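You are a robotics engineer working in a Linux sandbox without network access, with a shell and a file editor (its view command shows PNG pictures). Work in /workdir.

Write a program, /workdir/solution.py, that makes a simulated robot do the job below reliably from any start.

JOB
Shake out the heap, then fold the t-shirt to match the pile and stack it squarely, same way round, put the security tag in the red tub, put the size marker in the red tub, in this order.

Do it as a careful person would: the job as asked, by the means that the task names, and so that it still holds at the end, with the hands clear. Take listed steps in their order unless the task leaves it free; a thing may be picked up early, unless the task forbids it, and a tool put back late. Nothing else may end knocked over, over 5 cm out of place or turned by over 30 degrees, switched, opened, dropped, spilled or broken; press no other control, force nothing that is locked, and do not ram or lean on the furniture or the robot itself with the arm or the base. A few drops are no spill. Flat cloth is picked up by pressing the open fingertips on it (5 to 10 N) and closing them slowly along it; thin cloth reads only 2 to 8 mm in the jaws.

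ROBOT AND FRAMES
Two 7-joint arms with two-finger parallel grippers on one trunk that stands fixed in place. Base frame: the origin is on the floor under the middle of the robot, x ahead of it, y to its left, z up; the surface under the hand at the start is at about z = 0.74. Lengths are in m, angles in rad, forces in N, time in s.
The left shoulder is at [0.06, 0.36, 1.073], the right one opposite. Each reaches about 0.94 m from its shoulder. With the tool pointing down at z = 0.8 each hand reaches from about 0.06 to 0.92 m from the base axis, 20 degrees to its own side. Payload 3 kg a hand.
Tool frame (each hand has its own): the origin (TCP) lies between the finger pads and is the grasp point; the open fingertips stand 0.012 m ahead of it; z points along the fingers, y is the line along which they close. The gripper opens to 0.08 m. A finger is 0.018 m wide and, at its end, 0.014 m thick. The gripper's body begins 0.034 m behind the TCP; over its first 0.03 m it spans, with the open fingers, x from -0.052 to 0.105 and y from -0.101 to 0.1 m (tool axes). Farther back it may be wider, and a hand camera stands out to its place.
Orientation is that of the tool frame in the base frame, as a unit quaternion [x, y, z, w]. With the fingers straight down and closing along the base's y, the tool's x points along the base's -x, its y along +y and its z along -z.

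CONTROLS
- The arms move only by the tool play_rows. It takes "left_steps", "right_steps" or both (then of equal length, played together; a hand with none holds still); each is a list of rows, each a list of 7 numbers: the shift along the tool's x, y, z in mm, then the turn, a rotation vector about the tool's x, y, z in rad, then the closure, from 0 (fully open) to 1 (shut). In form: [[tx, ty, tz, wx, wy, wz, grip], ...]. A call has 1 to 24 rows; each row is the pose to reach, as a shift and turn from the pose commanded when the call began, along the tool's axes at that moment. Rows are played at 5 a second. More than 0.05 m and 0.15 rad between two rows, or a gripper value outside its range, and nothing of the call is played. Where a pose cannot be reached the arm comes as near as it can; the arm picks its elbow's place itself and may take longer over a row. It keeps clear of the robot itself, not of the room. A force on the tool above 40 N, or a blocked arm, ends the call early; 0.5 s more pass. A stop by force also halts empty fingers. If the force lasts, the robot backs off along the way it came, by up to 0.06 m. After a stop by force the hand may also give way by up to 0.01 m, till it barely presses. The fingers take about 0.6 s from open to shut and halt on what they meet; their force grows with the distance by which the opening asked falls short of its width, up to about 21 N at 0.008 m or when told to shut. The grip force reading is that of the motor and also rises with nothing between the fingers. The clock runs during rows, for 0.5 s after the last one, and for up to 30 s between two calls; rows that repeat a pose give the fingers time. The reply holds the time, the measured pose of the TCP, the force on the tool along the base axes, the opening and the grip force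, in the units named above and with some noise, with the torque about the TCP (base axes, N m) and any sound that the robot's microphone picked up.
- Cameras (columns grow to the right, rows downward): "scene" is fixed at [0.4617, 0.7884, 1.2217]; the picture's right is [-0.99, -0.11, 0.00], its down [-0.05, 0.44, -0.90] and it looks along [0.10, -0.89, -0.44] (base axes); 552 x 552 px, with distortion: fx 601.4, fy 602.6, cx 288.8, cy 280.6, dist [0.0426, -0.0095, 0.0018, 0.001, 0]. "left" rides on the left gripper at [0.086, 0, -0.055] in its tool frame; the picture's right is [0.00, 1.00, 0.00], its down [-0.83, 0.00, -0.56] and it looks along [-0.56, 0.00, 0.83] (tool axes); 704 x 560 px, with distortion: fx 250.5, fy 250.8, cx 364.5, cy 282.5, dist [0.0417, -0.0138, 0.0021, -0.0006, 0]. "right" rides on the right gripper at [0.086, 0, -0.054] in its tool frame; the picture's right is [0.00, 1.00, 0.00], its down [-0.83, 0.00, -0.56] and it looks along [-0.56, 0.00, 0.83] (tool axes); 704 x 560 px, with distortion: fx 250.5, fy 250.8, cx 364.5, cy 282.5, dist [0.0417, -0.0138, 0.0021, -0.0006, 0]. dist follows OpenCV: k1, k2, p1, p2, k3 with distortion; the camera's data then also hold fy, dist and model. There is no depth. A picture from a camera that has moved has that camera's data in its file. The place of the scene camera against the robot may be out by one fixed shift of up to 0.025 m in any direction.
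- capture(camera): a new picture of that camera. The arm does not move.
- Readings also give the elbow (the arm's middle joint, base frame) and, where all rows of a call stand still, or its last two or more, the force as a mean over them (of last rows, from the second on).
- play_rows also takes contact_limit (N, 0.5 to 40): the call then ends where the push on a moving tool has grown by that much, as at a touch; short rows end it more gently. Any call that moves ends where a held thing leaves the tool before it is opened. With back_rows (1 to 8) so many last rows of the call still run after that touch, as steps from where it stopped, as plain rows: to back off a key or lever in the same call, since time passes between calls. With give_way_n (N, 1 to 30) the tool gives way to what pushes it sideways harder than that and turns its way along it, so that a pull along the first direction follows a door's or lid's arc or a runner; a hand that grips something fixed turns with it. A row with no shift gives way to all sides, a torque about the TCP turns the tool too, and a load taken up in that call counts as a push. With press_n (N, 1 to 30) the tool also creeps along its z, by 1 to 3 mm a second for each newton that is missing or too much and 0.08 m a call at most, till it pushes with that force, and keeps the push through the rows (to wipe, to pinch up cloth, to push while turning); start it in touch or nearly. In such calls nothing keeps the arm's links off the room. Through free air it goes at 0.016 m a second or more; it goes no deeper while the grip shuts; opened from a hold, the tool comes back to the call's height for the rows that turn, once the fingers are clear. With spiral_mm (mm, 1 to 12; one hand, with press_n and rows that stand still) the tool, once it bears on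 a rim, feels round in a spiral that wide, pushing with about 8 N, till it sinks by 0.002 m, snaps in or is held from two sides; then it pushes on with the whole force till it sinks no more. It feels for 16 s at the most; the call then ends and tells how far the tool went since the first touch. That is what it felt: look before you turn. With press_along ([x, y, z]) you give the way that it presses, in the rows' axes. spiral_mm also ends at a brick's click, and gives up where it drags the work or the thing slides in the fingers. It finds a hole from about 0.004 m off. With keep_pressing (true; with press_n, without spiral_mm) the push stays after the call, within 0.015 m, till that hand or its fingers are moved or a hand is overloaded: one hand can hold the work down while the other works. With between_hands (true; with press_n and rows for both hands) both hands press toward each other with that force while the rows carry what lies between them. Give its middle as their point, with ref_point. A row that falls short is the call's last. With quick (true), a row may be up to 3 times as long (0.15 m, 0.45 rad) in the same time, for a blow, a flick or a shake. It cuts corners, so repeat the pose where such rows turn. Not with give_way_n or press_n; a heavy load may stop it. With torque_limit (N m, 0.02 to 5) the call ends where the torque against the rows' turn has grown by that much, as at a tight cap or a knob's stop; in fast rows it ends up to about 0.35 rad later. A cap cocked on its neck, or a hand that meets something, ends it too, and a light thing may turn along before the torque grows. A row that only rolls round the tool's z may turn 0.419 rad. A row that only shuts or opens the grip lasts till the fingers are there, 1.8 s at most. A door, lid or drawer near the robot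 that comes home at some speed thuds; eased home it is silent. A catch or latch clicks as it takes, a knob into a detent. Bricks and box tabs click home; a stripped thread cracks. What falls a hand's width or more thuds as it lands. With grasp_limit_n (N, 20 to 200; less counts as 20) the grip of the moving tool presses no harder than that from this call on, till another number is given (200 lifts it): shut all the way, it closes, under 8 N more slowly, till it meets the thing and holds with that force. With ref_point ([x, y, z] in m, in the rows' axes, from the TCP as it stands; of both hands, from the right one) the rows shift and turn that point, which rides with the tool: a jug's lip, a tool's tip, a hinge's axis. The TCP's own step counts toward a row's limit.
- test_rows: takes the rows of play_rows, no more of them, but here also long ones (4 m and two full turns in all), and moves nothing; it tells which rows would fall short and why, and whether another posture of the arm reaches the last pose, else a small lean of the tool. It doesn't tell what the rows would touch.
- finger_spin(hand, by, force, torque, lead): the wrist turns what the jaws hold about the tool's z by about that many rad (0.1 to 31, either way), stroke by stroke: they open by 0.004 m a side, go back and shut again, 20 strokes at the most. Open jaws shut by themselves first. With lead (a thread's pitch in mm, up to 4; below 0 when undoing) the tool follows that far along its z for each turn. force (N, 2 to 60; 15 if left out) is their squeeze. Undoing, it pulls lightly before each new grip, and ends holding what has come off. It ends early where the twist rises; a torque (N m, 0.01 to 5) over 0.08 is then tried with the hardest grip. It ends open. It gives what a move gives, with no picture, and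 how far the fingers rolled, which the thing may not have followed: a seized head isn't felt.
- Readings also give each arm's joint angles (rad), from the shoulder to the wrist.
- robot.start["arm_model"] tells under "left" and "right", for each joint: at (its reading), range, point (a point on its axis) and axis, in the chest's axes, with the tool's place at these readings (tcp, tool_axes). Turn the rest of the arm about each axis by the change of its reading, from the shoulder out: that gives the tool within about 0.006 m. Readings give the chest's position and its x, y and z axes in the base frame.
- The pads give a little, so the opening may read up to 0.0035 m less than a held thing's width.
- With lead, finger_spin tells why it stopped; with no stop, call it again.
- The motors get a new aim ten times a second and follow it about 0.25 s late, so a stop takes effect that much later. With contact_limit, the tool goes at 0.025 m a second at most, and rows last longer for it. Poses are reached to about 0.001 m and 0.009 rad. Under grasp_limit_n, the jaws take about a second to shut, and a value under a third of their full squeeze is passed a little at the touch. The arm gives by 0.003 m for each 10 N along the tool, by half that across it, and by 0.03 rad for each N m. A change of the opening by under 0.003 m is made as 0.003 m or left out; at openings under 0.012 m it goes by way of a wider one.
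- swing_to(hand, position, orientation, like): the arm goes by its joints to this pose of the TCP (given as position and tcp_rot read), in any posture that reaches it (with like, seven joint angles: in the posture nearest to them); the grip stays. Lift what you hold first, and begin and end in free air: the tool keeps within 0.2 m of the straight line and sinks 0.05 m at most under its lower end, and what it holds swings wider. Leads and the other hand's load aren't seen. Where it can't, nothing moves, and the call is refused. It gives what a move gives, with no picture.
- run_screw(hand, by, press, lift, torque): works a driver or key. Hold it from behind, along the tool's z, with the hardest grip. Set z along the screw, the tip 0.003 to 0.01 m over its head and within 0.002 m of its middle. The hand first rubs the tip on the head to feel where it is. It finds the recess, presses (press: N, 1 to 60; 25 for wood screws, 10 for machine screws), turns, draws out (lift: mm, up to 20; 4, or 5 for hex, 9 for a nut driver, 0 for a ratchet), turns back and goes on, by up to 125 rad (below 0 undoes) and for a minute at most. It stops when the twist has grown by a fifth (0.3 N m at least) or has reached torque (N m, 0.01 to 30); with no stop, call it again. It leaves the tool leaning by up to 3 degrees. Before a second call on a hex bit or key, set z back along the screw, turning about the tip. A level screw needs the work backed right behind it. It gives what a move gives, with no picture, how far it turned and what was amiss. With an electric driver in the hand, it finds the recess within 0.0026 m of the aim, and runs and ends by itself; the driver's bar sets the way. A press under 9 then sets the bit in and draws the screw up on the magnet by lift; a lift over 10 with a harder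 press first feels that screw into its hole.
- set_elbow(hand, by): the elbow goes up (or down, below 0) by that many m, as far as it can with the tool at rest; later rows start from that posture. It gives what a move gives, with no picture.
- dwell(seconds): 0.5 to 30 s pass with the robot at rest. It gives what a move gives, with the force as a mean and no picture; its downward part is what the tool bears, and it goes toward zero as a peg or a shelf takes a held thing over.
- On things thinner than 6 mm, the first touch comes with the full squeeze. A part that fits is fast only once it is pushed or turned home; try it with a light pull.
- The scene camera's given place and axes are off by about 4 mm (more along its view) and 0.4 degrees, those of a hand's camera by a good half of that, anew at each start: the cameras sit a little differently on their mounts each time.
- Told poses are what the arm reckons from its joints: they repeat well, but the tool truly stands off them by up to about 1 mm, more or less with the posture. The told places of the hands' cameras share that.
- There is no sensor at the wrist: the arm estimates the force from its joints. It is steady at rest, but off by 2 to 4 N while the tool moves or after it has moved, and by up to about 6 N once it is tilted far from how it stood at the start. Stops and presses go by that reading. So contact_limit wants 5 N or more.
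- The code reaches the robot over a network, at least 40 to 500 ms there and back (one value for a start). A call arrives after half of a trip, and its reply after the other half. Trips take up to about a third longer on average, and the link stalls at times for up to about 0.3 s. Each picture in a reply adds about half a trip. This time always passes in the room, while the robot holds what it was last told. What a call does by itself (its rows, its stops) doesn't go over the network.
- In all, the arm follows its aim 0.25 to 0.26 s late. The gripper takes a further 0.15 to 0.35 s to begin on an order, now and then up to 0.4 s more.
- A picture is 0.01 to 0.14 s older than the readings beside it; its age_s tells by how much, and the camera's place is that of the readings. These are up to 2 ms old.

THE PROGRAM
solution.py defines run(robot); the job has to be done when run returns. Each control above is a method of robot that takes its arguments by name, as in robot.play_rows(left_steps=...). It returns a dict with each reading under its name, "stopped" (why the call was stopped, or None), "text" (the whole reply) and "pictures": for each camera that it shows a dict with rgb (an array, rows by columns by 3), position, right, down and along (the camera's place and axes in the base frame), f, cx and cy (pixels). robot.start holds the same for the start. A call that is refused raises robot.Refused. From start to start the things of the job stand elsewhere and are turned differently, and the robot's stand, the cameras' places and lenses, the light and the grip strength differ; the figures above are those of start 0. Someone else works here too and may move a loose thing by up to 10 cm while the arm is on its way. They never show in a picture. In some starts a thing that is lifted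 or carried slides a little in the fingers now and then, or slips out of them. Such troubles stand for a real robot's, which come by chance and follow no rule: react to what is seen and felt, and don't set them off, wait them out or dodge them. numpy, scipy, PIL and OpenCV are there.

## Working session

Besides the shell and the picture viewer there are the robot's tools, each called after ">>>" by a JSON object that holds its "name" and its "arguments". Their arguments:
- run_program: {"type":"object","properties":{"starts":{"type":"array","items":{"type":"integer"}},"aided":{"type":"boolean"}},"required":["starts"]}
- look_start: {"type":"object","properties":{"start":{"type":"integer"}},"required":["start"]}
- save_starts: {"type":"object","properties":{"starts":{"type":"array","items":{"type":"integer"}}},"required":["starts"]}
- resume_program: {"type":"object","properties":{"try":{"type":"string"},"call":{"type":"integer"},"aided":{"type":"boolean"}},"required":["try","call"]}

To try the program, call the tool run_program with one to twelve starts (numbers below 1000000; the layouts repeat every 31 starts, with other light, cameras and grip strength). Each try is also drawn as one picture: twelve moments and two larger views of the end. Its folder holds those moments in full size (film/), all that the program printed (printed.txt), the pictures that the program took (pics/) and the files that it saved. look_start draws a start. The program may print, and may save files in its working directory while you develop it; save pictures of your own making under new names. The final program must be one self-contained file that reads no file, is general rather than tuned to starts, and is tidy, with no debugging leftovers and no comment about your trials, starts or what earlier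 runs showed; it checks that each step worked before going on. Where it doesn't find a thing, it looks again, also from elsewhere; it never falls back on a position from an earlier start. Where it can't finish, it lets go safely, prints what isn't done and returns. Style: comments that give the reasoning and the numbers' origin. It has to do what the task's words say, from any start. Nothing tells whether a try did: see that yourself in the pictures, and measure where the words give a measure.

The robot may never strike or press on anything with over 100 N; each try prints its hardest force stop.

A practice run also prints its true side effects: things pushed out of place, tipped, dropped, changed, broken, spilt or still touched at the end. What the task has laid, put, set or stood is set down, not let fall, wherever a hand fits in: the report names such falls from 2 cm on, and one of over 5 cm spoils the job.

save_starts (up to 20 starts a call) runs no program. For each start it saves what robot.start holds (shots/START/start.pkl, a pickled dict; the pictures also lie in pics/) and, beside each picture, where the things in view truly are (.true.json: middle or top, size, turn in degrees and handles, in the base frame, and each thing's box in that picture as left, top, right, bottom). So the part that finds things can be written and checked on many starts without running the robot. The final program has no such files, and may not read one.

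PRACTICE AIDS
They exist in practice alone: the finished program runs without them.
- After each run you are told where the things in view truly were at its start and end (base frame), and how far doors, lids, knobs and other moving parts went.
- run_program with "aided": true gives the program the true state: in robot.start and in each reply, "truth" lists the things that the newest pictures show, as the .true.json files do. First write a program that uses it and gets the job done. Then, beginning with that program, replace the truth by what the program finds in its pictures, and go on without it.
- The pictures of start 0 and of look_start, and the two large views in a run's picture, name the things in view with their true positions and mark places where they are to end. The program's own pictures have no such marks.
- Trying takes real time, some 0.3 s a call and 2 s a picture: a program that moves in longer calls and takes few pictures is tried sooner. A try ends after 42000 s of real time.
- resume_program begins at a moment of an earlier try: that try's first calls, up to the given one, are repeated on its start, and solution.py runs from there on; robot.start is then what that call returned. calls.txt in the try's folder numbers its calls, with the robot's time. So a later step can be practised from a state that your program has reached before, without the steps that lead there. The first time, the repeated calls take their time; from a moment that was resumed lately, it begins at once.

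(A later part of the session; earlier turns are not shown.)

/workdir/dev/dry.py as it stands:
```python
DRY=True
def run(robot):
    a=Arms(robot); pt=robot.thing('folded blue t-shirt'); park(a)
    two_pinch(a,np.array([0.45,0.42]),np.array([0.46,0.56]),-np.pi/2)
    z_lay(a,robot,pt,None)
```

```bash
cd /workdir && cat src/c_job.py
```

```text
HEM_HOLD = 0.296
PACKET_HOLD = 0.132
OVERHANG = 0.055


def swung(point, angle):
    pivot = SHOULDER["right"][:2]
    return pivot + turn(angle * UP)[:2, :2] @ (np.array(point) - pivot)


class Line:
    def __init__(self, far, direction, swing, drift=0.0, skew=0.0):
        self.far = swung(far, swing)
        self.inward = heading(direction + swing)
        self.across = left_of(-self.inward)
        self.drift, self.skew = drift, skew

    def point(self, run, width=0.0):
        between = heading(bearing(self.across) + np.interp(run, (0.22, 0.43), (0, self.skew)))
        return self.far + run * (self.inward + self.drift * self.across) + width * between


def fit_hem(cloth):
    return Fit(cloth, hem_template, np.arange(-1.0, 0.25, 0.04), 0.03)


class Job:
    def __init__(self, robot):
        self.arms = Arms(robot)
        self.pile = None
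        self.left_turn = 0.0
        self.set_edge(NOMINAL_EDGE)

    def set_edge(self, edge):
        self.edge = edge
        swing = -max(edge - NOMINAL_EDGE - 0.005, 0) / 0.72
        self.station = swung([0.445, 0.40], swing)
        self.wide_line = Line([0.665, 0.24], 2.741, swing, drift=0.08)
        self.hem_line = Line([0.70, 0.25], 2.678, swing / 2, skew=0.3)
        self.fold_line = Line([0.70, 0.25], 2.678, swing / 2, drift=-0.04)

    # ---- looking ----

    def picture_from(self, position, lean=-0.25):
        here = self.arms.position("left")
        rise = [(at(here, max(here[2], 0.85)),)] * int(here[2] < 0.85)
        self.arms.move(left=rise + [(position, reaching("left", position, tool(0, lean)), OPEN, 0.1)])
        return self.arms.look("left")

    def survey(self, y=0.55):
        return Cloth(self.picture_from(np.array([0.66, y, 1.12])), self.pile, self.edge)

    def locate_pile(self):
        guesses = [self.pile.centre] if self.pile else []
        for guess in guesses + [np.array([0.58, y]) for y in (0.1, 0.25, -0.05)]:
            for _ in range(2):
                picture = self.picture_from(at(guess + [0.07, 0], 1.07))
                pile = find_pile(picture)
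                if pile is None:
                    break
                if length(pile.centre - guess) < 0.04:
                    self.pile = pile
                    log("pile", pile.centre.round(3), round(bearing(pile.along), 3), round(pile.long, 3), round(pile.wide, 3), T_pile())  #dev
                    return picture
                guess = pile.centre
        raise Mishap("the pile was not found")

    def pile_left(self):
        return self.pile.corners()[:, 1].max()

    # ---- single moves ----

    def park_right(self):
        self.arms.swing("right", [0.45, -0.28, 1.05], FINGERS_DOWN, [0, 0, 0, 2.2, 0, 0.95, 0])

    def ready_right(self, angle=0.65):
        position = at(SHOULDER["right"][:2] + 0.66 * heading(angle), 0.99)
        self.arms.swing("right", position, stretched_right(position, 0.6), [angle - 0.1, 0.6, 0, 1.8, -0.3, 0.3, -2.7])

    def pinch(self, hand, xy, rot, gap, floor=TABLE_Z):
        arms, grip, back = self.arms, opening(gap), -rot[:, 2]
        edge = 0.009 * np.sign(np.round(rot[2, 0], 2)) * rot[:, 0]
        touch = at(xy, floor + 0.004) + 0.012 * back + edge
        arms.move(**{hand: [(touch + 0.1 * back, rot, grip, 0.1), (touch + 0.025 * back,),
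                            (touch + 0.003 * back, None, None, 0.012)]})
        here = arms.position(hand)
        arms.play({hand: [(here, rot, grip)] * 4 + [(here, rot, SHUT)]}, press_n=7,
                  press_along=list(map(float, rot.T @ -UP)))
        log("pinch", hand[0], T_what(xy), f"g{arms.gap(hand) * 1000:.1f}")  #dev
        if DRY: return True  #dev
        return 0.001 < arms.gap(hand) < 0.02

    def pinch_left(self, xy, closing, gap=0.04, later=0.0, travel=(0, 0)):
        yaw = left_yaw(xy, closing, later)
        self.left_turn = yaw + later
        return self.pinch("left", xy, left_tool(yaw, at(xy, 0.755), at(xy + travel, 0.768)), gap)

    def right_can_pinch(self, xy):
        body = xy + np.array([[0.072, -0.08], [0.0, -0.045]])
        return (0.79 < length(xy - SHOULDER["right"][:2]) < 0.866 and length(xy - self.station) < 0.12
                and xy[0] > self.edge + 0.008 and self.pile.outside(body).min() > 0.012)

    def pinch_right(self, xy, gap):
        lean = np.interp(length(xy - SHOULDER["right"][:2]), (0.8, 0.86), (0.3, 0.6))
        return self.pinch("right", xy, stretched_right(at(xy, 0), lean), gap)

    def stroke(self, xy, shift, spin=0.0, gap=0.03, closing=None, floor=TABLE_Z):
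        arms, grip = self.arms, opening(gap)
        yaw = left_yaw(xy, left_of(shift) if closing is None else closing, spin)
        rot = left_tool(yaw, at(xy, 0.755), at(xy + shift, 0.755))
        arms.move(left=[(at(xy, 0.85), rot, grip, 0.1), (at(xy, floor + 0.035),),
                        (at(xy, floor + 0.019), None, None, 0.012)])
        z = arms.position("left")[2]
        shares = [0] * 3 + list(np.linspace(0, 1, int(max(length(shift) / 0.015, abs(spin) / 0.05)) + 2)) + [1]
        arms.play({"left": [(at(xy + k * shift, z), turn(k * spin * UP) @ rot, grip) for k in shares]},
                  press_n=7, press_along=list(map(float, rot.T @ -UP)))
        log("stroke", xy.round(2), shift.round(2), round(spin, 2))  #dev

    def pinch_outline(self, choose, cloth=None, hold=None):
        """Pinch, with the left hand, the point of the outline that `choose` picks."""
        for attempt in range(4):
            cloth = cloth or self.survey()
            point = choose(cloth)
            inward = cloth.inward(point)
            if point[0] < self.edge + 0.004 and attempt < 2:
                on_table = cloth.points[cloth.points[:, 0] > self.edge + 0.03]
                if len(on_table):
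                    self.stroke(on_table[length(on_table - point).argmin()], np.array([0.08, 0.0]))
                    cloth = None
                    continue
            if length(point - self.arms.position("right")[:2]) < 0.2:
                raise Mishap("the place to pinch is too near the other hand")
            later = 0.0
            if hold is not None:
                later = wrap(bearing(hold) - bearing(point - self.arms.position("right")[:2]))
            if self.pinch_left(point + (0.014 + 0.004 * attempt) * inward, inward, later=later):
                return point
            self.arms.move(left=[(None, None, 0.4)])
            cloth = None
        raise Mishap("the cloth could not be pinched")

    def shake(self, xy, drop):
        top = at(xy, TABLE_Z + drop + 0.04)
        rot = reaching("left", top + 0.02 * UP, tool(-0.6))
        here = self.arms.position("left")
        self.arms.move(left=[(at(here, max(here[2], 0.9)), None, None, 0.05), (top, rot, None, 0.08)])
        self.arms.play({"left": [(top + dz * UP, rot, SHUT) for dz in (-0.1, -0.1, 0.02, 0.02, -0.1, -0.1, 0, 0, 0, 0)]},
                       quick=True)
        self.check_hold("left")

    def check_hold(self, *hands):
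        if DRY: return  #dev
        for hand in hands:
            if self.arms.gap(hand) < 0.0008:
                raise Mishap(f"the shirt slipped from the {hand} hand")

    def shake_and_trail(self, drop):
        start = np.array([0.56, min(self.pile_left() + 0.06, 0.3)])
        way = unit(np.array([0.1, 1.0]))
        self.shake(start, drop)
        end = at(start + (drop + 0.07) * way, 0.77)
        self.arms.move(left=[(at(start + 0.11 * way, TABLE_Z + drop - 0.02),),
                             (end - at(0.03 * way, 0), reaching("left", end, tool(-0.6)), None, 0.06), (end,),
                             (None, None, 0.35)])
        return end[:2]

    def hand_over(self):
        arms = self.arms
        meet = np.array([0.55, 0.36, 0.975])
        out = unit(meet[:2] - SHOULDER["right"][:2])
        giving, taking = tool(bearing(out) - np.pi, 0.9), stretched_right(meet, 1.1)
        grasp = meet + 0.018 * giving[:, 2] - 0.016 * UP + 0.004 * taking[:, 2]
        back = -at(out, 0)
        arms.move(left=[(meet, giving, None, 0.05), (None,)],
                  right=[(grasp + 0.2 * back + 0.03 * UP, taking, 0.2, 0.05), (grasp + 0.1 * back, None, None, 0.1)])
        arms.move(right=[(grasp + 0.04 * back,), (grasp, None, None, 0.02), (None, None, SHUT)])
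        log("handover", f"g{arms.gap('right') * 1000:.1f}")  #dev
        self.check_hold("right")
        arms.move(left=[(None, None, 0.4)])
        arms.move(left=[(meet - 0.07 * giving[:, 2],), ([0.63, 0.56, 1.1], tool(-1.0), OPEN, 0.1)])

    def move_right(self, position, pace=0.03):
        position = np.array(position)
        self.arms.move(right=[(position, stretched_right(position), None, pace)])

    # ---- the shirt between both hands ----

    def pair_pose(self, line, run, z, width):
        right, left = at(line.point(run), z), at(line.point(run, width), z)
        return (right, stretched_right(right), SHUT), (left, reaching("left", left, tool(self.left_turn)), SHUT)

    def pair_to(self, line, width, *stops, pace=0.045):
        poses = [self.pair_pose(line, run, z, width) for run, z in stops]
        self.arms.move(right=[(*right, pace) for right, _ in poses], left=[(*left, pace) for _, left in poses])

    def lift_pair(self, width):
        arms = self.arms
        right, left = self.pair_pose(self.hem_line, 0.22, 1.19, width)
        lifted = {hand: at(arms.position(hand), max(arms.position(hand)[2], 0.88)) for hand in SHOULDER}
        arms.move(right=[(lifted["right"], None, None, 0.06), (*right, 0.06)],
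                  left=[(lifted["left"], None, None, 0.06), (*left, 0.06)])
        self.check_hold("left", "right")

    def pull_taut(self):
        """Lift the shirt by both hands and part them till it is taut. Returns the width to hold it at."""
        arms = self.arms
        apart = lambda: length(arms.position("left") - arms.position("right"))
        start = np.clip(apart() - 0.04, 0.22, 0.35)
        self.lift_pair(start)
        if DRY: return 0.41  #dev
        widths = np.arange(start + 0.006, 0.42, 0.006)
        arms.play({"left": [self.pair_pose(self.hem_line, 0.22, 1.19, w)[1] for w in widths]}, contact_limit=5)
        log("taut", round(start, 2), round(apart(), 3), "stop" * bool(arms.state["stopped"]))  #dev
        self.check_hold("left", "right")
        return max(0.22, apart() - (0.03 if arms.state["stopped"] else 0.005))

    def lay(self, line, width, runs, heights):
        shares = np.linspace(0, 1, 14)[1:]
        self.pair_to(line, width, *[(np.interp(k, (0, 1), runs), np.interp(k ** 1.25, (0, 1), heights)) for k in shares],
                     pace=0.048)

    def release(self, **wipes):
        arms = self.arms
        arms.move(**{hand: [(None, None, 0.72)] for hand in wipes})
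        ends = {hand: arms.position(hand) + at(wipe, 0) for hand, wipe in wipes.items()}
        arms.move(**{hand: [(end, None, None, 0.012), (end - 0.09 * arms.rotation(hand)[:, 2],)]
                     for hand, end in ends.items()})

    def put_down_left(self, wipe):
        here = self.arms.position("left")
        rot = reaching("left", at(here, 0.77), tool(self.left_turn))
        self.arms.move(left=[(at(here, 0.768 + 0.1 * np.hypot(*rot[:2, 2])), rot, None, 0.03)])
        self.release(left=wipe)

    def drop_right(self):
        arms = self.arms
        arms.move(right=[(None, None, 0.4)])
        here = arms.position("right")
        back = here - 0.05 * arms.rotation("right")[:, 2]
        clear = at(here[:2] - 0.13 * unit((here - SHOULDER["right"])[:2]), 0.95)
        arms.move(right=[(back, None, None, 0.03), (clear, stretched_right(clear, 0.25), None, 0.07)])
        self.ready_right()

    def lay_by_hem(self):
        line, width = self.hem_line, HEM_HOLD
        self.lift_pair(width)
        self.pair_to(line, width, *[(0.44, 1.19)] * 4, (0.43, 1.05))
        self.lay(line, width, (0.43, 0.012), (1.05, 0.802))
        self.check_hold("left", "right")

    def put_down_hem(self):
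        line = self.hem_line
        right, _ = self.pair_pose(line, 0.012, 0.78 if self.pile_left() < 0.22 else 0.802, HEM_HOLD)
        _, left = self.pair_pose(line, 0.0, 0.768, HEM_HOLD)
        self.arms.move(right=[(*right, 0.02)], left=[(*left, 0.02)])
        self.release(left=-0.025 * line.inward, right=0.025 * heading(-0.9))
        self.move_right([0.55, 0.05, 0.98], 0.07)
        self.park_right()

    def lay_wide(self):
        line, width = self.wide_line, self.pull_taut()
        self.pair_to(line, width, (0.34, 1.19), (0.34, 1.19), (0.34, 1.19), (0.33, 1.10))
        self.lay(line, width, (0.33, 0.0), (1.10, 0.83))
        self.put_down_left(0.02 * line.across)
        return width

    # ---- step 1: shake out and open out ----

    def lift_heap(self):
        for z in (0.812, 0.79, 0.77):
            picture = self.picture_from(np.array([0.72, self.pile.centre[1] + 0.3, 1.1]))
            centre = Cloth(picture, self.pile, self.edge, 0.785).points.mean(0)
            log("heap", centre.round(3), T_shirt())  #dev
            self.arms.move(left=[(at(centre, 0.9), reaching("left", at(centre, 0.9), tool()), 0.3, 0.1),
                                 (at(centre, z), None, None, 0.03), (None, None, SHUT)])
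            if self.arms.gap("left") > 0.001:
                return
            self.arms.move(left=[(None, None, 0.3)])
        raise Mishap("the heap could not be gripped")

    def pinch_diagonal(self):
        self.shake(np.array([0.62, 0.7]), 0.5)
        self.ready_right(1.0)
        self.hand_over()
        self.move_right([0.54, 0.28, 0.93])
        held = self.arms.position("right")[:2]
        self.pinch_outline(lambda cloth: cloth.best(length(cloth.outline - held) - 0.1 * cloth.cover
                                                    - (cloth.outline[:, 1] < 0.45)), None, self.hem_line.across)

    def open_out(self):
        line = self.wide_line
        for _ in range(4):
            T_cap()  #dev
            self.pinch_diagonal()
            for second_lay in (False, True):
                width = self.lay_wide()
                cloth = self.survey()
                across, depth = (cloth.points - line.far) @ line.across, (cloth.points - line.far) @ line.inward
                right, left = (depth[abs(across - a) < 0.03].max(initial=0) for a in (0.08, width - 0.08))
                misfit = fit_hem(cloth).misfit
                log("wide area", round(cloth.area, 3), "depths", round(right, 2), round(left, 2), "hem", round(misfit, 3))  #dev
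                if misfit < 0.023 and min(right, left) > 0.15:
                    return self.drop_right()
                if second_lay:
                    break
                self.pinch_outline(lambda cloth: cloth.corner(line.inward + 0.9 * line.across), cloth, self.hem_line.across)
            self.drop_right()
            self.park_right()
            self.pinch_outline(lambda cloth: cloth.best(cloth.outline @ unit(line.inward - 0.5 * line.across)
                                                        - 0.3 * cloth.cover - (length(cloth.outline - line.far) < 0.15)))
        raise Mishap("the shirt did not open out")

    def take_hem(self):
        for _ in range(6):
            cloth = self.survey()
            fit = fit_hem(cloth)
            right, left = (cloth.corner(side * fit.side - fit.up, fit.point(0, 0.15 * side)) for side in (-1, 1))
            log("hem", round(fit.misfit, 3), right.round(3), left.round(3))  #dev
            if fit.misfit > 0.06:
                raise Mishap("the hem does not lie free")
            across = unit(left - right)
            up = -left_of(across)
            spot = right + 0.013 * up + 0.012 * across
            shift = self.station - spot
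            if self.right_can_pinch(spot):
                if self.pinch_right(spot, 0.036):
                    break
                self.release(right=np.zeros(2))
                self.ready_right()
            elif shift @ across > 0.015 and spot[0] > self.edge + 0.008:
                self.stroke(left + 0.025 * (up - across), (shift @ across + 0.005) * across)
            elif shift @ up > 0:
                self.stroke(right + 0.07 * up + 0.03 * across, shift + 0.01 * up)
            else:
                self.stroke(right + 0.025 * (up + across), shift)
        else:
            raise Mishap("the right hem corner could not be pinched")
        later = wrap(bearing(self.hem_line.across) - bearing(across))
        for inset in (0.013, 0.02):
            if self.pinch_left(left + inset * up - 0.012 * across, up, 0.036, later):
                return
            self.release(left=np.zeros(2))
        raise Mishap("the left hem corner could not be pinched")

    # ---- step 2: fold ----

    def fold_in_half(self):
        line = self.fold_line
        arc = [(0.012 + 0.32 * (1 - np.cos(a)) / 2, np.interp(a, (0, np.pi), (0.802, 0.778)) + 0.12 * np.sin(a))
               for a in np.linspace(0, np.pi, 17)]
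        self.pair_to(line, HEM_HOLD, *arc[1:11])
        picture = self.arms.look("right")
        neck = find_neck(picture, line.point(0.385, HEM_HOLD / 2), line.inward)
        front, back = neck_seams(picture, neck - 0.02 * line.inward, line.inward)
        log("seams", round(front, 3), round(back, 3), T_face(), "seen", neck.round(3), "nominal", line.point(0.385, HEM_HOLD / 2).round(3))  #dev
        if front > 0.04 and not ANYFACE:
            self.pair_to(line, HEM_HOLD, *arc[9::-1])
            self.put_down_hem()
            return False
        direction = bearing(line.inward) + 0.04
        far = neck - (arc[-1][0] + 0.048) * heading(direction) + HEM_HOLD / 2 * left_of(heading(direction))
        self.pair_to(Line(far, direction, 0.0), HEM_HOLD, *arc[11:])
        self.check_hold("left", "right")
        self.release(left=0.035 * line.inward, right=0.035 * line.inward)
        self.move_right([0.5, 0.15, 0.98], 0.07)
        self.park_right()
        return True

    def draw_onto_table(self):
        for _ in range(5):
            cloth = self.survey(0.5)
            fit = Fit(cloth, half_template, np.pi + np.arange(-0.7, 0.4, 0.02), 0.08)
            skew, size = wrap(bearing(fit.up) - np.pi), fit.local(cloth.points)[0].max()
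            log("fit", round(fit.misfit, 3), fit.point(0.21).round(3), round(skew, 2), "size", round(size, 3), "area", round(cloth.area, 3))  #dev
            if fit.misfit > 0.08 or not 0.2 < size < 0.26:
                raise Mishap("the shirt is not folded in half")
            overhang = self.edge - min(fit.point(0.2, BODY_HALF)[0], fit.point(size, 0.05)[0])
            crowding = 0.036 - min(self.pile.outside(fit.point(*corner)) for corner in ((0.035, 0.2), (0.13, 0.245)))
            if overhang < 0.003 and crowding < 0.008:
                return cloth, fit
            spin = np.clip(-skew, -0.35, 0.35)
            shift = np.array([max(overhang + 0.02 - 0.1 * spin, 0.005), max(crowding + 0.01 + 0.08 * spin, 0.01)])
            self.stroke(fit.point(0.05, -0.02), shift, spin, FULL_GAP, fit.side, TABLE_Z + 0.004)
        raise Mishap("the shirt could not be drawn onto the table")

    def carry_over(self, travel, height, low):
        start = self.arms.position("left")
        angles = np.linspace(0, np.pi, max(7, int(length(travel) / 0.018)))[1:]
        self.arms.move(left=[(at(start[:2] + travel * (1 - np.cos(a)) / 2,
                                 np.interp(a, (0, np.pi), (start[2], low)) + height * np.sin(a)),) for a in angles])
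        self.check_hold("left")

    def carry_edge(self, edge, out, travel, height, low=0.768):
        for inset in (0.014, 0.019, 0.024):
            if self.pinch_left(edge - inset * out, out, 0.03, travel=travel):
                break
            self.release(left=np.zeros(2))
        else:
            raise Mishap("an edge could not be pinched")
        self.carry_over(travel, height, low)
        self.release(left=min(0.045, 0.4 * length(travel) + 0.01) * unit(travel))

    def fold_sides(self, cloth, fit):
        half = PACKET_HALF - 0.003
        for sign, low in ((1, 0.773), (-1, 0.784)):
            out = sign * fit.side
            up, side = fit.local(cloth.points)
            cuff = cloth.points[np.argmax(np.where((up > 0.075) & (up < 0.12), sign * side, 0))]
            depth = sign * fit.local(cuff)[1] - half
            slack = np.interp(depth, (0.11, 0.135), (0.015, 0))
            self.carry_edge(cuff, out, -(2 * depth - 0.047 + slack) * out, 0.55 * depth - 0.006, low)
            cloth = self.survey(0.5)
            up, side = fit.local(cloth.outline)
            log("profile", sign, round(depth, 3), round(half, 3), [int(1000 * (sign * side)[abs(up - h) < 0.015].max(initial=-0.1)) for h in (0.02, 0.07, 0.12, 0.17)])  #dev
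            edge = (sign * side)[(up > 0.05) & (up < 0.17)].max(initial=0)
            if edge > 0.125:
                raise Mishap("a sleeve did not fold in")
            half = np.clip(2 * PACKET_HALF - 0.008 - edge, 0.06, 0.1)

    # ---- step 3: stack ----

    def push_to_edge(self):
        goal_y, size = max(0.455, self.pile_left() + 0.125), None
        for _ in range(6):
            picture = self.picture_from(np.array([self.edge + 0.14, goal_y, 1.03]))
            self.set_edge(find_edge(picture, self.edge, 0.015))
            cloth = Cloth(picture, self.pile, self.edge, TABLE_Z + 0.012)
            fit = Fit(cloth, packet_template, np.pi + np.arange(-0.7, 0.5, 0.02), PACKET_LENGTH / 2)
            up, side = fit.local(cloth.points)
            held = abs(abs(side) - PACKET_HOLD / 2) < 0.015
            if fit.misfit > 0.15 or not held.any():
                raise Mishap("the folds have come undone")
            fold, top = np.percentile(up[held], (1, 99))
            size = size or top - fold
            end, skew = fit.point(fold + size), wrap(bearing(fit.up) - np.pi)
            goal = np.array([self.edge - OVERHANG, goal_y])
            log("packet", round(fit.misfit, 3), "skew", round(skew, 2), "size", round(top - fold, 3), round(np.ptp(side), 3), "off", (end - goal).round(3), "edge", round(self.edge, 3))  #dev
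            if abs(skew) < 0.07 and abs(end[0] - goal[0]) < 0.008 and abs(end[1] - goal[1]) < 0.015:
                return end, skew, fit.point(fold)[0] - self.edge
            contact = end - 0.115 * fit.up
            self.stroke(contact, goal + [0.115, 0] - contact, -skew, FULL_GAP, fit.side, TABLE_Z + 0.008)
        raise Mishap("the folded shirt could not be slid to the table's edge")

    def packet_pose(self, hand, xy, z, yaw=0.0, pitch=0.0, apart=PACKET_HOLD):
        return at(xy + SIDE[hand] * apart / 2 * left_of(heading(yaw)), z), splayed(hand, yaw, pitch)

    def carry_packet(self, grip, *stops):
        self.arms.move(**{hand: [(*self.packet_pose(hand, *stop[:4]), grip, stop[4]) for stop in stops] for hand in SIDE})

    def take_packet(self, end):
        arms = self.arms

        def at_edge(inward, z, pace=0.012):
            return np.array([self.edge + inward, end[1]]), z, 0.0, 1.0, pace

        arms.move(left=[([0.55, 0.6, 1.05], tool(-0.8), OPEN, 0.1)])
        for hand, like in (("right", [1.75, 1.1, -0.7, 1.4, -0.8, 0.2, 0.65]), ("left", [-2.15, 1.25, 0.85, 2.65, -0.3, -0.1, -3.0])):
            for inward, z, apart in ((-0.05, 0.86, 0.22), (-0.03, 0.88, 0.2), (-0.01, 0.86, 0.28), (0.02, 0.9, 0.24), (-0.04, 0.83, 0.18)):
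                try:
                    arms.swing(hand, *self.packet_pose(hand, *at_edge(inward, z)[:4], apart), like)
                    break
                except Mishap:
                    log("refused", hand)  #dev
                    continue
            else:
                raise Mishap(f"the {hand} arm found no way to the table's edge")
        self.carry_packet(OPEN, at_edge(-0.055, 0.84, 0.03), at_edge(-0.055, 0.8, 0.03), at_edge(-0.049, 0.764, 0.02))
        arms.look("left")  #dev
        self.carry_packet(OPEN, at_edge(-0.03, 0.749), at_edge(-0.015, 0.751), at_edge(0.001, 0.765), at_edge(0.002, 0.785),
                          at_edge(0.016, 0.799))
        arms.look("left")  #dev
        arms.move(**{hand: [(None, None, SHUT)] for hand in SIDE})
        log("packet gaps", arms.gap("left"), arms.gap("right"))  #dev
        self.check_hold("left", "right")

    def lay_on_pile(self, end, skew, drop):
        arms, pile = self.arms, self.pile
        start = np.array([self.edge, end[1]])
        landing = 0.016 - (drop + OVERHANG + 0.005) / 2

        def over_pile(along, above, pace=0.02, pitch=0.0):
            return pile.centre + along * pile.along, PILE_TOP + above, bearing(pile.along) - skew, pitch, pace

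        self.carry_packet(SHUT, (start + [0.03, -0.01], 0.86, 0.0, 0.65, 0.02), (start + [0.04, -0.04], 0.95, 0.0, 0.3, 0.02),
                          (start + [0.04, -0.08], 1.03, 0.0, 0.1, 0.03), *[over_pile(landing, 0.265, 0.03)] * 3)
        T_snap(arms, "hang")  #dev
        arc = [np.array([landing, 0.012]) + (drop - 0.014 - 0.014 * share) * heading(np.pi / 2 - 1.39 * share)
               for share in np.linspace(0, 1, 7)]
        self.carry_packet(SHUT, *[over_pile(*point) for point in arc])
        T_snap(arms, "laid")  #dev
        along, above = arc[-1]
        self.carry_packet(opening(0.036), over_pile(along, above))
        self.carry_packet(opening(0.036), over_pile(along + 0.075, 0.035, 0.012, 0.15), over_pile(along + 0.075, 0.13, 0.04, 0.15))
        arms.move(right=[(arms.position("right") + [-0.08, -0.12, 0.06],)])
        self.park_right()
        self.home_left()

    def check_stack(self):
        pile = self.pile
        picture = self.picture_from(at(pile.centre + [0.07, 0], 1.07))
        view = TopView(picture, pile.centre, (0.2, 0.2), PILE_TOP + 0.005)
        blobs = view.blobs(view.blue(), 0.02)
        if not blobs:
            raise Mishap("the pile is not where it was")
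        points = view.xy[blobs[0]]
        box, beyond = Box(points), pile.outside(points).max()
        neck = pile.centre + 0.07 * pile.along
        front, back = neck_seams(self.picture_from(at(neck + [0.04, 0], 0.97)), neck, pile.along, PILE_TOP + 0.015)
        log("stack", round(beyond, 3), round(box.long, 3), round(box.wide, 3), round(len(points) * view.cell ** 2 / box.long / box.wide, 2), "seam", round(front, 3))  #dev
        self.arms.move(left=[([0.6, 0.6, 1.15], None, None, 0.1)])  #dev
        T_snap(self.arms, "end")  #dev
        if beyond > 0.028 or front < 0.03:
            raise Mishap("the shirt does not lie neatly on the pile")

    def lift_off_pile(self):
        for along in (0.03, 0.0, 0.06):
            if self.pinch("left", self.pile.centre + along * self.pile.along, tool(-0.6), 0.05, PILE_TOP + 0.008):
                return self.arms.move(left=[(at(self.arms.position("left"), 1.1), None, None, 0.03)])
            self.release(left=np.zeros(2))
        raise Mishap("the shirt is neither on the pile nor beside it")

    def home_left(self):
        self.arms.swing("left", [0.66, 0.4, 1.12], tool(0, -0.25), [-0.05, 0.4, 0, 1.4, 0, 1.6, -0.05])

    def let_go(self):
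        arms = self.arms
        holding = [hand for hand in SHOULDER if arms.grip[hand] > 0.9 and arms.gap(hand) > 0.0008]
        if len(holding) == 2:
            arms.move(right=[(None, None, 0.3)])
        for hand in SHOULDER:
            if hand not in holding[:1]:
                arms.move(**{hand: [(None, None, 0.3), (at(arms.position(hand), max(arms.position(hand)[2], 0.93)),)]})
        if holding == ["right"]:
            arms.move(left=[([0.6, 0.75, 1.1], tool(-0.6), None, 0.08)])
            for position in (at(arms.position("right"), 1.2), [0.5, 0.43, 1.2], [0.5, 0.43, 1.0], [0.55, 0.36, 0.83]):
                self.move_right(position, 0.045)
            self.release(right=np.zeros(2))
        self.park_right()
        return "left" in holding

    def fold(self, released):
        self.pinch_outline(lambda cloth: cloth.best(0.5 * cloth.outline[:, 0] - cloth.cover
                                                    - (length(cloth.outline - released) < 0.1)))
        for _ in range(3):
            self.open_out()
            self.take_hem()
            self.lay_by_hem()
            if self.fold_in_half():
                return self.fold_sides(*self.draw_onto_table())
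            self.pinch_outline(lambda cloth: cloth.corner(0.3 * self.hem_line.inward + self.hem_line.across))
        raise Mishap("the shirt does not come to lie on its front")

    def stack(self):
        self.locate_pile()
        end, skew, drop = self.push_to_edge()
        self.take_packet(end)
        self.lay_on_pile(end, skew, drop)
        self.check_stack()

    def pick_up_again(self):
        if self.let_go():
            return
        self.home_left()
        try:
            cloth = self.survey(0.45)
        except Mishap:
            cloth = None
        if cloth and cloth.area > 0.02:
            self.pinch_outline(lambda cloth: cloth.best(0.5 * cloth.outline[:, 0] - cloth.cover), cloth)
        else:
            self.lift_off_pile()

    def fold_and_stack(self):
        for attempt in range(ATTEMPTS):
            try:
                if attempt == 0:
                    self.lift_heap()
                else:
                    self.pick_up_again()
                self.fold(self.shake_and_trail(0.48 if attempt else 0.36))
                self.stack()
                return True
            except Mishap as mishap:
                log("MISHAP", mishap)  #dev
        return False
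```

```bash
cd /workdir && cat src/d_small.py src/z_dev.py
```

```text
    # ---- steps 4 and 5: the small things ----

    def right_view(self, xy, height):
        yaw = 0.8
        position = at(xy + 0.06 * heading(yaw), TABLE_Z + height)
        here = self.arms.position("right")
        rise = [(at(here, 0.9),)] * int(here[2] < 0.89)
        self.arms.move(right=rise + [(position, reaching("right", position, tool(yaw)), None, 0.08), (None,)])
        return self.arms.look("right")

    def search(self, finder, name, near):
        for shift in ((0, 0), (-0.06, 0.05), (0.05, -0.1), (-0.06, -0.15), (0.06, 0.12)):
            picture = self.right_view(near + shift, 0.26)
            found = finder(picture, near + shift)
            if found:
                return min(found, key=lambda box: length(box.centre - near)), picture
        raise Mishap(f"the {name} was not found")

    def obstacles(self, picture, near):
        stack = Box(self.pile.corners(0.005))
        things = find_tag(picture, near) + find_marker(picture, near)
        return ([(stack, PILE_TOP + 0.04)] + [(tub, TUB_RIM) for tub in find_tub(picture, near)]
                + [(thing, TABLE_Z + 0.025) for thing in things])

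    def pick(self, finder, name, thing):
        arms = self.arms
        for _ in range(3):
            picture = self.right_view(thing.centre, 0.19)
            found = finder(picture, thing.centre)
            if not found:
                raise Mishap(f"the {name} is no longer there")
            thing, seen_before = min(found, key=lambda box: length(box.centre - thing.centre)), thing
            if length(thing.centre - seen_before.centre) < 0.025:
                break
        others = [(box, top) for box, top in self.obstacles(picture, thing.centre) if length(box.centre - thing.centre) > 0.015]
        grasp = at(thing.centre, TABLE_Z + 0.017)
        choices = []
        for quarter in range(4):
            yaw = bearing(thing.along) + quarter * np.pi / 2
            width = thing.long if quarter % 2 else thing.wide
            for lean in (0, 0.2, 0.35, -0.3):
                if right_can_turn(grasp, yaw):
                    gap = min(width + 0.022, FULL_GAP)
                    room = clearance(hand_outline(grasp, tool(yaw, lean), gap), others)
                    choices.append((min(room, 0.005) - 0.15 * width - 0.01 * abs(lean), room, yaw, lean, gap))
        _, room, yaw, lean, gap = max(choices)
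        log("pick", name, thing.centre.round(3), T_thing(name), "room", round(room, 3), "yaw", round(yaw, 2), lean, round(gap, 3))  #dev
        rot = tool(yaw, lean)
        arms.move(right=[(grasp + 0.12 * UP, rot, opening(gap), 0.08), (grasp + 0.04 * UP,)])
        arms.move(right=[(grasp, None, None, 0.015), (None, None, SHUT)])
        log("gap", arms.gap("right"))  #dev
        if arms.gap("right") < 0.006:
            raise Mishap(f"the {name} was missed")
        return lean

    def set_in_tub(self, name, tub, lean):
        arms = self.arms
        for _ in range(3):
            seen_before = tub
            tub, picture = self.search(find_tub, "red tub", tub.centre)
            if length(tub.centre - seen_before.centre) < 0.03:
                break
        held = arms.gap("right")
        if held < 0.006:
            raise Mishap(f"the {name} slipped from the fingers")
        others = [(box, top) for box, top in self.obstacles(picture, tub.centre) if top != TUB_RIM]
        gap = held + 0.012
        choices = []
        for along in (-0.028, -0.014, 0, 0.014, 0.028):
            for across in (-0.018, 0, 0.018):
                spot = at(tub.centre + along * tub.along + across * tub.across, TABLE_Z + 0.025 + 0.02 * abs(lean))
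                for yaw in bearing(tub.along) + np.pi / 2 * np.arange(4):
                    if right_can_turn(spot, yaw):
                        reach = 0.028 if name == TAG and held < 0.035 else 0.014
                        load = spot + np.array([[x, 0, 0.017] for x in (-reach, 0, reach)]) @ tool(yaw).T
                        points = np.vstack([hand_outline(spot, tool(yaw), gap), load])
                        walls = -tub.outside(points[points[:, 2] < TUB_RIM, :2]).max() - 0.003
                        room = min(clearance(points, others), 0.01) + 2 * min(walls, 0.01)
                        choices.append((room + 0.02 * abs(along) - 0.01 * (spot[0] - tub.centre[0]), room, *spot, yaw))
        _, room, *spot, yaw = max(choices)
        log("place", np.round(spot, 3), "tub", tub.centre.round(3), round(tub.long, 3), round(tub.wide, 3), T_thing("red tub"), "room", round(room, 3), round(yaw, 2))  #dev
        arms.move(right=[(spot + 0.12 * UP, tool(yaw), None, 0.06), (spot + 0.05 * UP,), (spot, None, None, 0.015), (None,)])
        arms.move(right=[(None, None, opening(gap))])
        arms.move(right=[(spot + 0.06 * UP, None, None, 0.025), (spot + 0.14 * UP,)])

    def put_in_tub(self, finder, name):
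        near = self.pile.centre + [-0.02, -0.22]
        for attempt in range(6):
            try:
                thing, _ = self.search(finder, name, near)
                tub, _ = self.search(find_tub, "red tub", near)
                if tub.outside(thing.centre) < -0.005:
                    return True
                if attempt < 5:
                    self.set_in_tub(name, tub, self.pick(finder, name, thing))
                    near = tub.centre
            except Mishap as mishap:
                log("MISHAP", mishap)  #dev
                self.put_back_right()
        return False

    def put_back_right(self):
        arms = self.arms
        arms.move(right=[(None, None, 0.3)])


def run(robot):
    job = Job(robot)
    job.park_right()
    job.locate_pile()
    job.set_edge(find_edge(job.picture_from(np.array([0.56, 0.3, 1.05])), NOMINAL_EDGE + 0.02, 0.06))
    log("edge", job.edge)  #dev
    if job.fold_and_stack() and SMALL:
        job.put_in_tub(find_tag, TAG)
        job.put_in_tub(find_marker, MARKER)
        job.park_right()


# ---- development hooks (not part of the final program) ----
import pickle as _pk, time as _tm, builtins as _bi
PILES={0: [0.577, 0.088], 1: [0.571, 0.076], 2: [0.576, 0.022], 3: [0.576, 0.174], 4: [0.567, 0.143], 5: [0.583, 0.071], 6: [0.582, 0.057], 7: [0.571, 0.037], 8: [0.588, 0.135], 9: [0.578, 0.186], 10: [0.557, 0.06], 11: [0.579, 0.122], 12: [0.569, 0.121], 13: [0.583, -0.065], 14: [0.582, -0.05], 15: [0.57, 0.149], 16: [0.571, 0.157], 17: [0.594, 0.162], 18: [0.586, 0.181], 19: [0.582, 0.079], 20: [0.587, 0.129], 21: [0.571, 0.152], 22: [0.58, 0.161], 23: [0.617, 0.004], 24: [0.562, 0.152], 25: [0.578, 0.12], 26: [0.58, 0.041], 27: [0.575, 0.213], 28: [0.577, 0.066], 29: [0.577, 0.168], 30: [0.563, 0.09]}
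_T0=_tm.time(); _NOW={'t':0.0,'n':0,'truth':None,'shirt':None,'pile':None}
def log(*a):
    with open('log.txt','a') as f: _bi.print(f"[{_NOW['t']:6.1f}s c{_NOW['n']} r{_tm.time()-_T0:.0f}]",*a,file=f)
def _thing(name):
    t=[t for t in (_NOW['truth'] or []) if t['name']==name and 'centre' in t]
    return max(t,key=lambda t:t['centre'][2]) if t else None
def T_pile():
    t=_thing('folded blue t-shirt'); return t and (t['centre'][:2],round(np.radians(t['yaw']+90),3))
def T_thing(n): t=_thing(n); return t and (t["centre"],t.get("yaw"))
def T_shirt(): return _NOW['shirt'] and _NOW['shirt']['centre']
def _C(): t=_NOW['shirt']; return np.array(t['own_corners']+[t['neck']])[:,:2]
def T_what(p):
    if not _NOW['shirt']: return '?'
    D=length(_C()-p); o=np.argsort(D)
    return '/'.join(f"{['h0','h1','s2','s3','n'][k]}:{int(D[k]*100)}" for k in o[:3] if k==o[0] or D[k]<0.08)
def T_face():
    if not _NOW['shirt']: return '?'
    C=_C(); v=C[4]-C[:2].mean(0); return ('h0-left' if left_of(v)@(C[0]-C[1])>0 else 'h0-right')+f" neck {C[4]}"
def VARIANT(job): return VARS.get(_NOW.get('start'),0)
def T_now(): return _NOW["t"]
def T_cap():
    if _NOW['t']>CAP: raise RuntimeError('cap')
def T_snap(arms,txt):
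    arms.look('scene'); t=_thing('blue t-shirt'); log(txt,t and {k:t[k] for k in (('own_corners','neck','corners','top_z') if txt=='end' else ('own_corners',))})
def _which(start):
    t=[t for t in start.get('truth') or [] if t['name']=='folded blue t-shirt']
    if not t: return None
    c=max(t,key=lambda t:t['centre'][2])['centre'][:2]
    return min(PILES,key=lambda k:length(np.array(PILES[k])-c))
class _Spy:
    def __init__(s,robot): s._r=robot; s.start=robot.start; s.Refused=robot.Refused; s._k=0; _NOW['start']=_which(robot.start); _NOW['truth']=robot.start.get('truth'); _NOW['shirt']=_thing('blue t-shirt')
    def __getattr__(s,name):
        fn=getattr(s._r,name)
        def call(**kw):
            if _NOW['t']>HARD: raise RuntimeError('hard cap')
            r=fn(**kw); _NOW['t']=r.get('time',_NOW['t']); _NOW['n']+=1
            if name=='capture':
                s._k+=1; cam=kw['camera']; _NOW['truth']=r.get('truth'); t=_thing('blue t-shirt'); _NOW['shirt']=t or _NOW['shirt']
                _pk.dump(dict(r['pictures'][cam],truth=r.get('truth'),state={k:v for k,v in r.items() if k not in('pictures','truth','text')}),open(f'p{s._k:02d}_{cam}.pkl','wb'))
                log('picture',s._k,cam,*([f"open {t['lies_open']} top {t['top_z']}"] if t else []))
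            elif name in('play_rows','swing_to'):
                o={k:v for k,v in kw.items() if not k.endswith('_steps') and k not in('press_along','orientation','like','position')}
                with open('moves.txt','a') as f:
                    _bi.print(_NOW['n'],r['time'],o,*[f"| {h[0]} n{len(kw.get(h+'_steps',''))} {r[h+'_position']} gap {r[h+'_finger_gap']} F {r[h+'_contact_force']} q {r[h+'_joint angles']}" for h in('left','right') if h+'_steps' in kw or kw.get('hand')==h],file=f)
                    extra=[l for l in r['text'].split('\n') if not l.startswith(('left_','right_','time','chest')) and 'allow a turn' not in l]
                    if extra: _bi.print('     ',extra,file=f)
                if r['stopped']: log('STOP',r['stopped'][:110])
            return r
        return call
_run=run
def run(robot):
    import traceback
    open('t0.txt','w').write(_tm.ctime())
    try: _run(_Spy(robot))
    except Exception: log(traceback.format_exc()); _bi.print('EXC',traceback.format_exc()[-250:])
```

```bash
cd /workdir && ls && ls tries 2>/dev/null | tail -5; cat dev/lays.py; cat dev/brief.py; cat src/dry.py; python3 dev/lays.py 041 2>&1 | head -60
```

```text
dev
mk.sh
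pics
runs
shots
solution.py
src
start0
import sys,glob,re,pickle,numpy as np
sys.path.insert(0,'/workdir')
from solution import *
def pic(d,n): return pickle.load(open(glob.glob(f'{d}/p{n:02d}_*.pkl')[0],'rb'))
for d in sorted(sum([glob.glob(f'/workdir/runs/{r}_start*') for r in sys.argv[1].split(',')],[])):
    n=0; hist=[]; pile=None; out=''
    edge=0.47 if int(d.split('start')[1])%31==23 else 0.42
    L=Line([0.665,0.24],2.741,-max(edge-0.425,0)/0.72,drift=0.08)
    for l in open(d+'/log.txt'):
        w=l.split('] ',1)[-1].strip()
        if re.match(r'picture \d',w): n=int(w.split()[1])
        elif w.startswith('pile') and pile is None: pile=find_pile(pic(d,n))
        elif w.startswith('pinch l'): hist.append(w.split()[2]+'g'+w.split()[3][1:])
        elif w.startswith('handover'): out+=' ||R='+hist[-1]
        elif w.startswith('wide area'):
            p=pic(d,n); c=Cloth(p,pile,edge); t=[t for t in p['truth'] if t['name']=='blue t-shirt'][0]
            C=np.array(t['own_corners']+[t['neck']])[:,:2]
            hem=float(w.split()[-1])
            if hem<0.023 and min(map(float,w.split()[4:6]))>0.15: out+=f' L={hist[-1]} OK'; continue
            D=c.corner(L.inward+0.3*L.across); dist=length(C-D); k=dist.argmin()
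            out+=f" L={hist[-1]} D={['h0','h1','s2','s3','n'][k]}:{dist[k]*100:.0f}@{(D-L.far)@L.across:.2f}"
    print(d[-11:].replace('_start',':').strip('/'),out)
import sys,glob,re
only=sys.argv[2].split(',') if len(sys.argv)>2 else None
for d in sorted(glob.glob(f'/workdir/runs/{sys.argv[1]}_start*'),key=lambda d:int(d.split('start')[1])):
    if only and d.split('start')[1] not in only: continue
    out=[]
    for l in open(d+'/log.txt'):
        m=re.match(r'\[\s*([\d.]+)s c(\d+) r\d+\] (.*)',l)
        if not m:
            if 'Error' in l or 'Mishap:' in l: out.append(l.strip()[-70:])
            continue
        t,c,x=m.groups(); w=x.split()
        if w[0]=='picture': out.append(f"[p{w[1]} c{c} {w[4] if len(w)>4 else ''}]")
        elif w[0] in('pile','heap'): out=[] if float(t)<30 else out
        elif w[0] in('STOP','Traceback'):
            if 'as much as was asked' not in x and w[0]=='STOP': out.append(x[:70])
        else: out.append(x.replace('pinch l ','L:').replace('pinch r ','R:').replace('handover ','HO:'))
    print('#'+d.split('start')[-1],t+'s:',' '.join(out))
DRY=True; ATTEMPTS=1
def run(robot):
    job=Job(robot); a=job.arms
    def step(name,f,*x):
        try: r=f(*x); log('ok',name,r); return True
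        except Mishap as m: log('FAIL',name,m)
    job.park_right(); job.locate_pile()
    job.set_edge(find_edge(job.picture_from(np.array([0.56, 0.3, 1.05])), NOMINAL_EDGE + 0.02, 0.06)); log('edge',job.edge)
    y=np.random.uniform(0.44,0.475); log('y',round(y,3))
    log('edge2',find_edge(job.picture_from(np.array([job.edge + 0.14, y, 1.03])),job.edge,0.015))
    end=np.array([job.edge-0.045,y])
    if step('take',job.take_packet,end) and step('lay',job.lay_on_pile,end,0.0,0.165):
        pass
041:67  ||R=s2:1g3.8 L=h0:2g3.6 D=s3:1@0.31 L=s3:1g2.3 OK
041:68  ||R=s2:0g2.4 L=s3:1/h0:7g4.3 OK
041:70  ||R=s3:1g3.0 L=h1:4g4.1 D=s2:0@0.34 L=s2:1g2.5 OK ||R=s2:3g3.2 L=h0:1/s3:7g4.8 D=s3:1@0.28 L=s3:0g2.5 OK
041:71  ||R=s2:1g2.6 L=s3:1/h0:7g3.5 OK
041:74  ||R=s2:1/n:7g2.7 L=s3:0/h0:7g3.5 OK
041:80  ||R=s2:0/n:6g2.6 L=s3:0g3.8 OK
041:81  ||R=s2:3/n:3g3.7 L=h0:1g4.1 D=s3:1@0.28 L=s3:0/h1:5g2.6 D=h0:0@0.33 ||R=h1:4g3.3 L=s3:1g2.6 D=n:5@0.22 L=n:4g2.2 D=s3:1@0.27 ||R=s2:2g3.3 L=s2:1g3.7 D=h1:1@0.25 L=h1:1g3.0 D=s2:1@0.27
041:85  ||R=s2:1g2.6 L=s3:1/h0:1g3.5 OK
041:87  ||R=s2:3/n:4g4.0 L=h0:1g2.1 D=s3:1@0.24 L=s3:1g2.9 D=h0:0@0.29 ||R=h1:1g3.6 L=s3:0g3.2 D=n:4@0.19 L=n:3g3.0 D=s3:0@0.25 ||R=s2:5/s3:7g3.7 L=s2:0g2.6 D=h1:1@0.27 L=h1:1g3.0 D=s2:1@0.23
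041:89  ||R=s3:1g2.9 L=s2:0/h1:7g2.6 OK ||R=s2:1g3.2 L=h0:2g3.2 D=s3:1@0.31 L=s3:1g3.2 OK
041:90  ||R=s2:1g2.5 L=s3:1/h0:2g2.5 OK
041:92  ||R=s2:1/n:7g4.2 L=s3:1g2.6 OK
```

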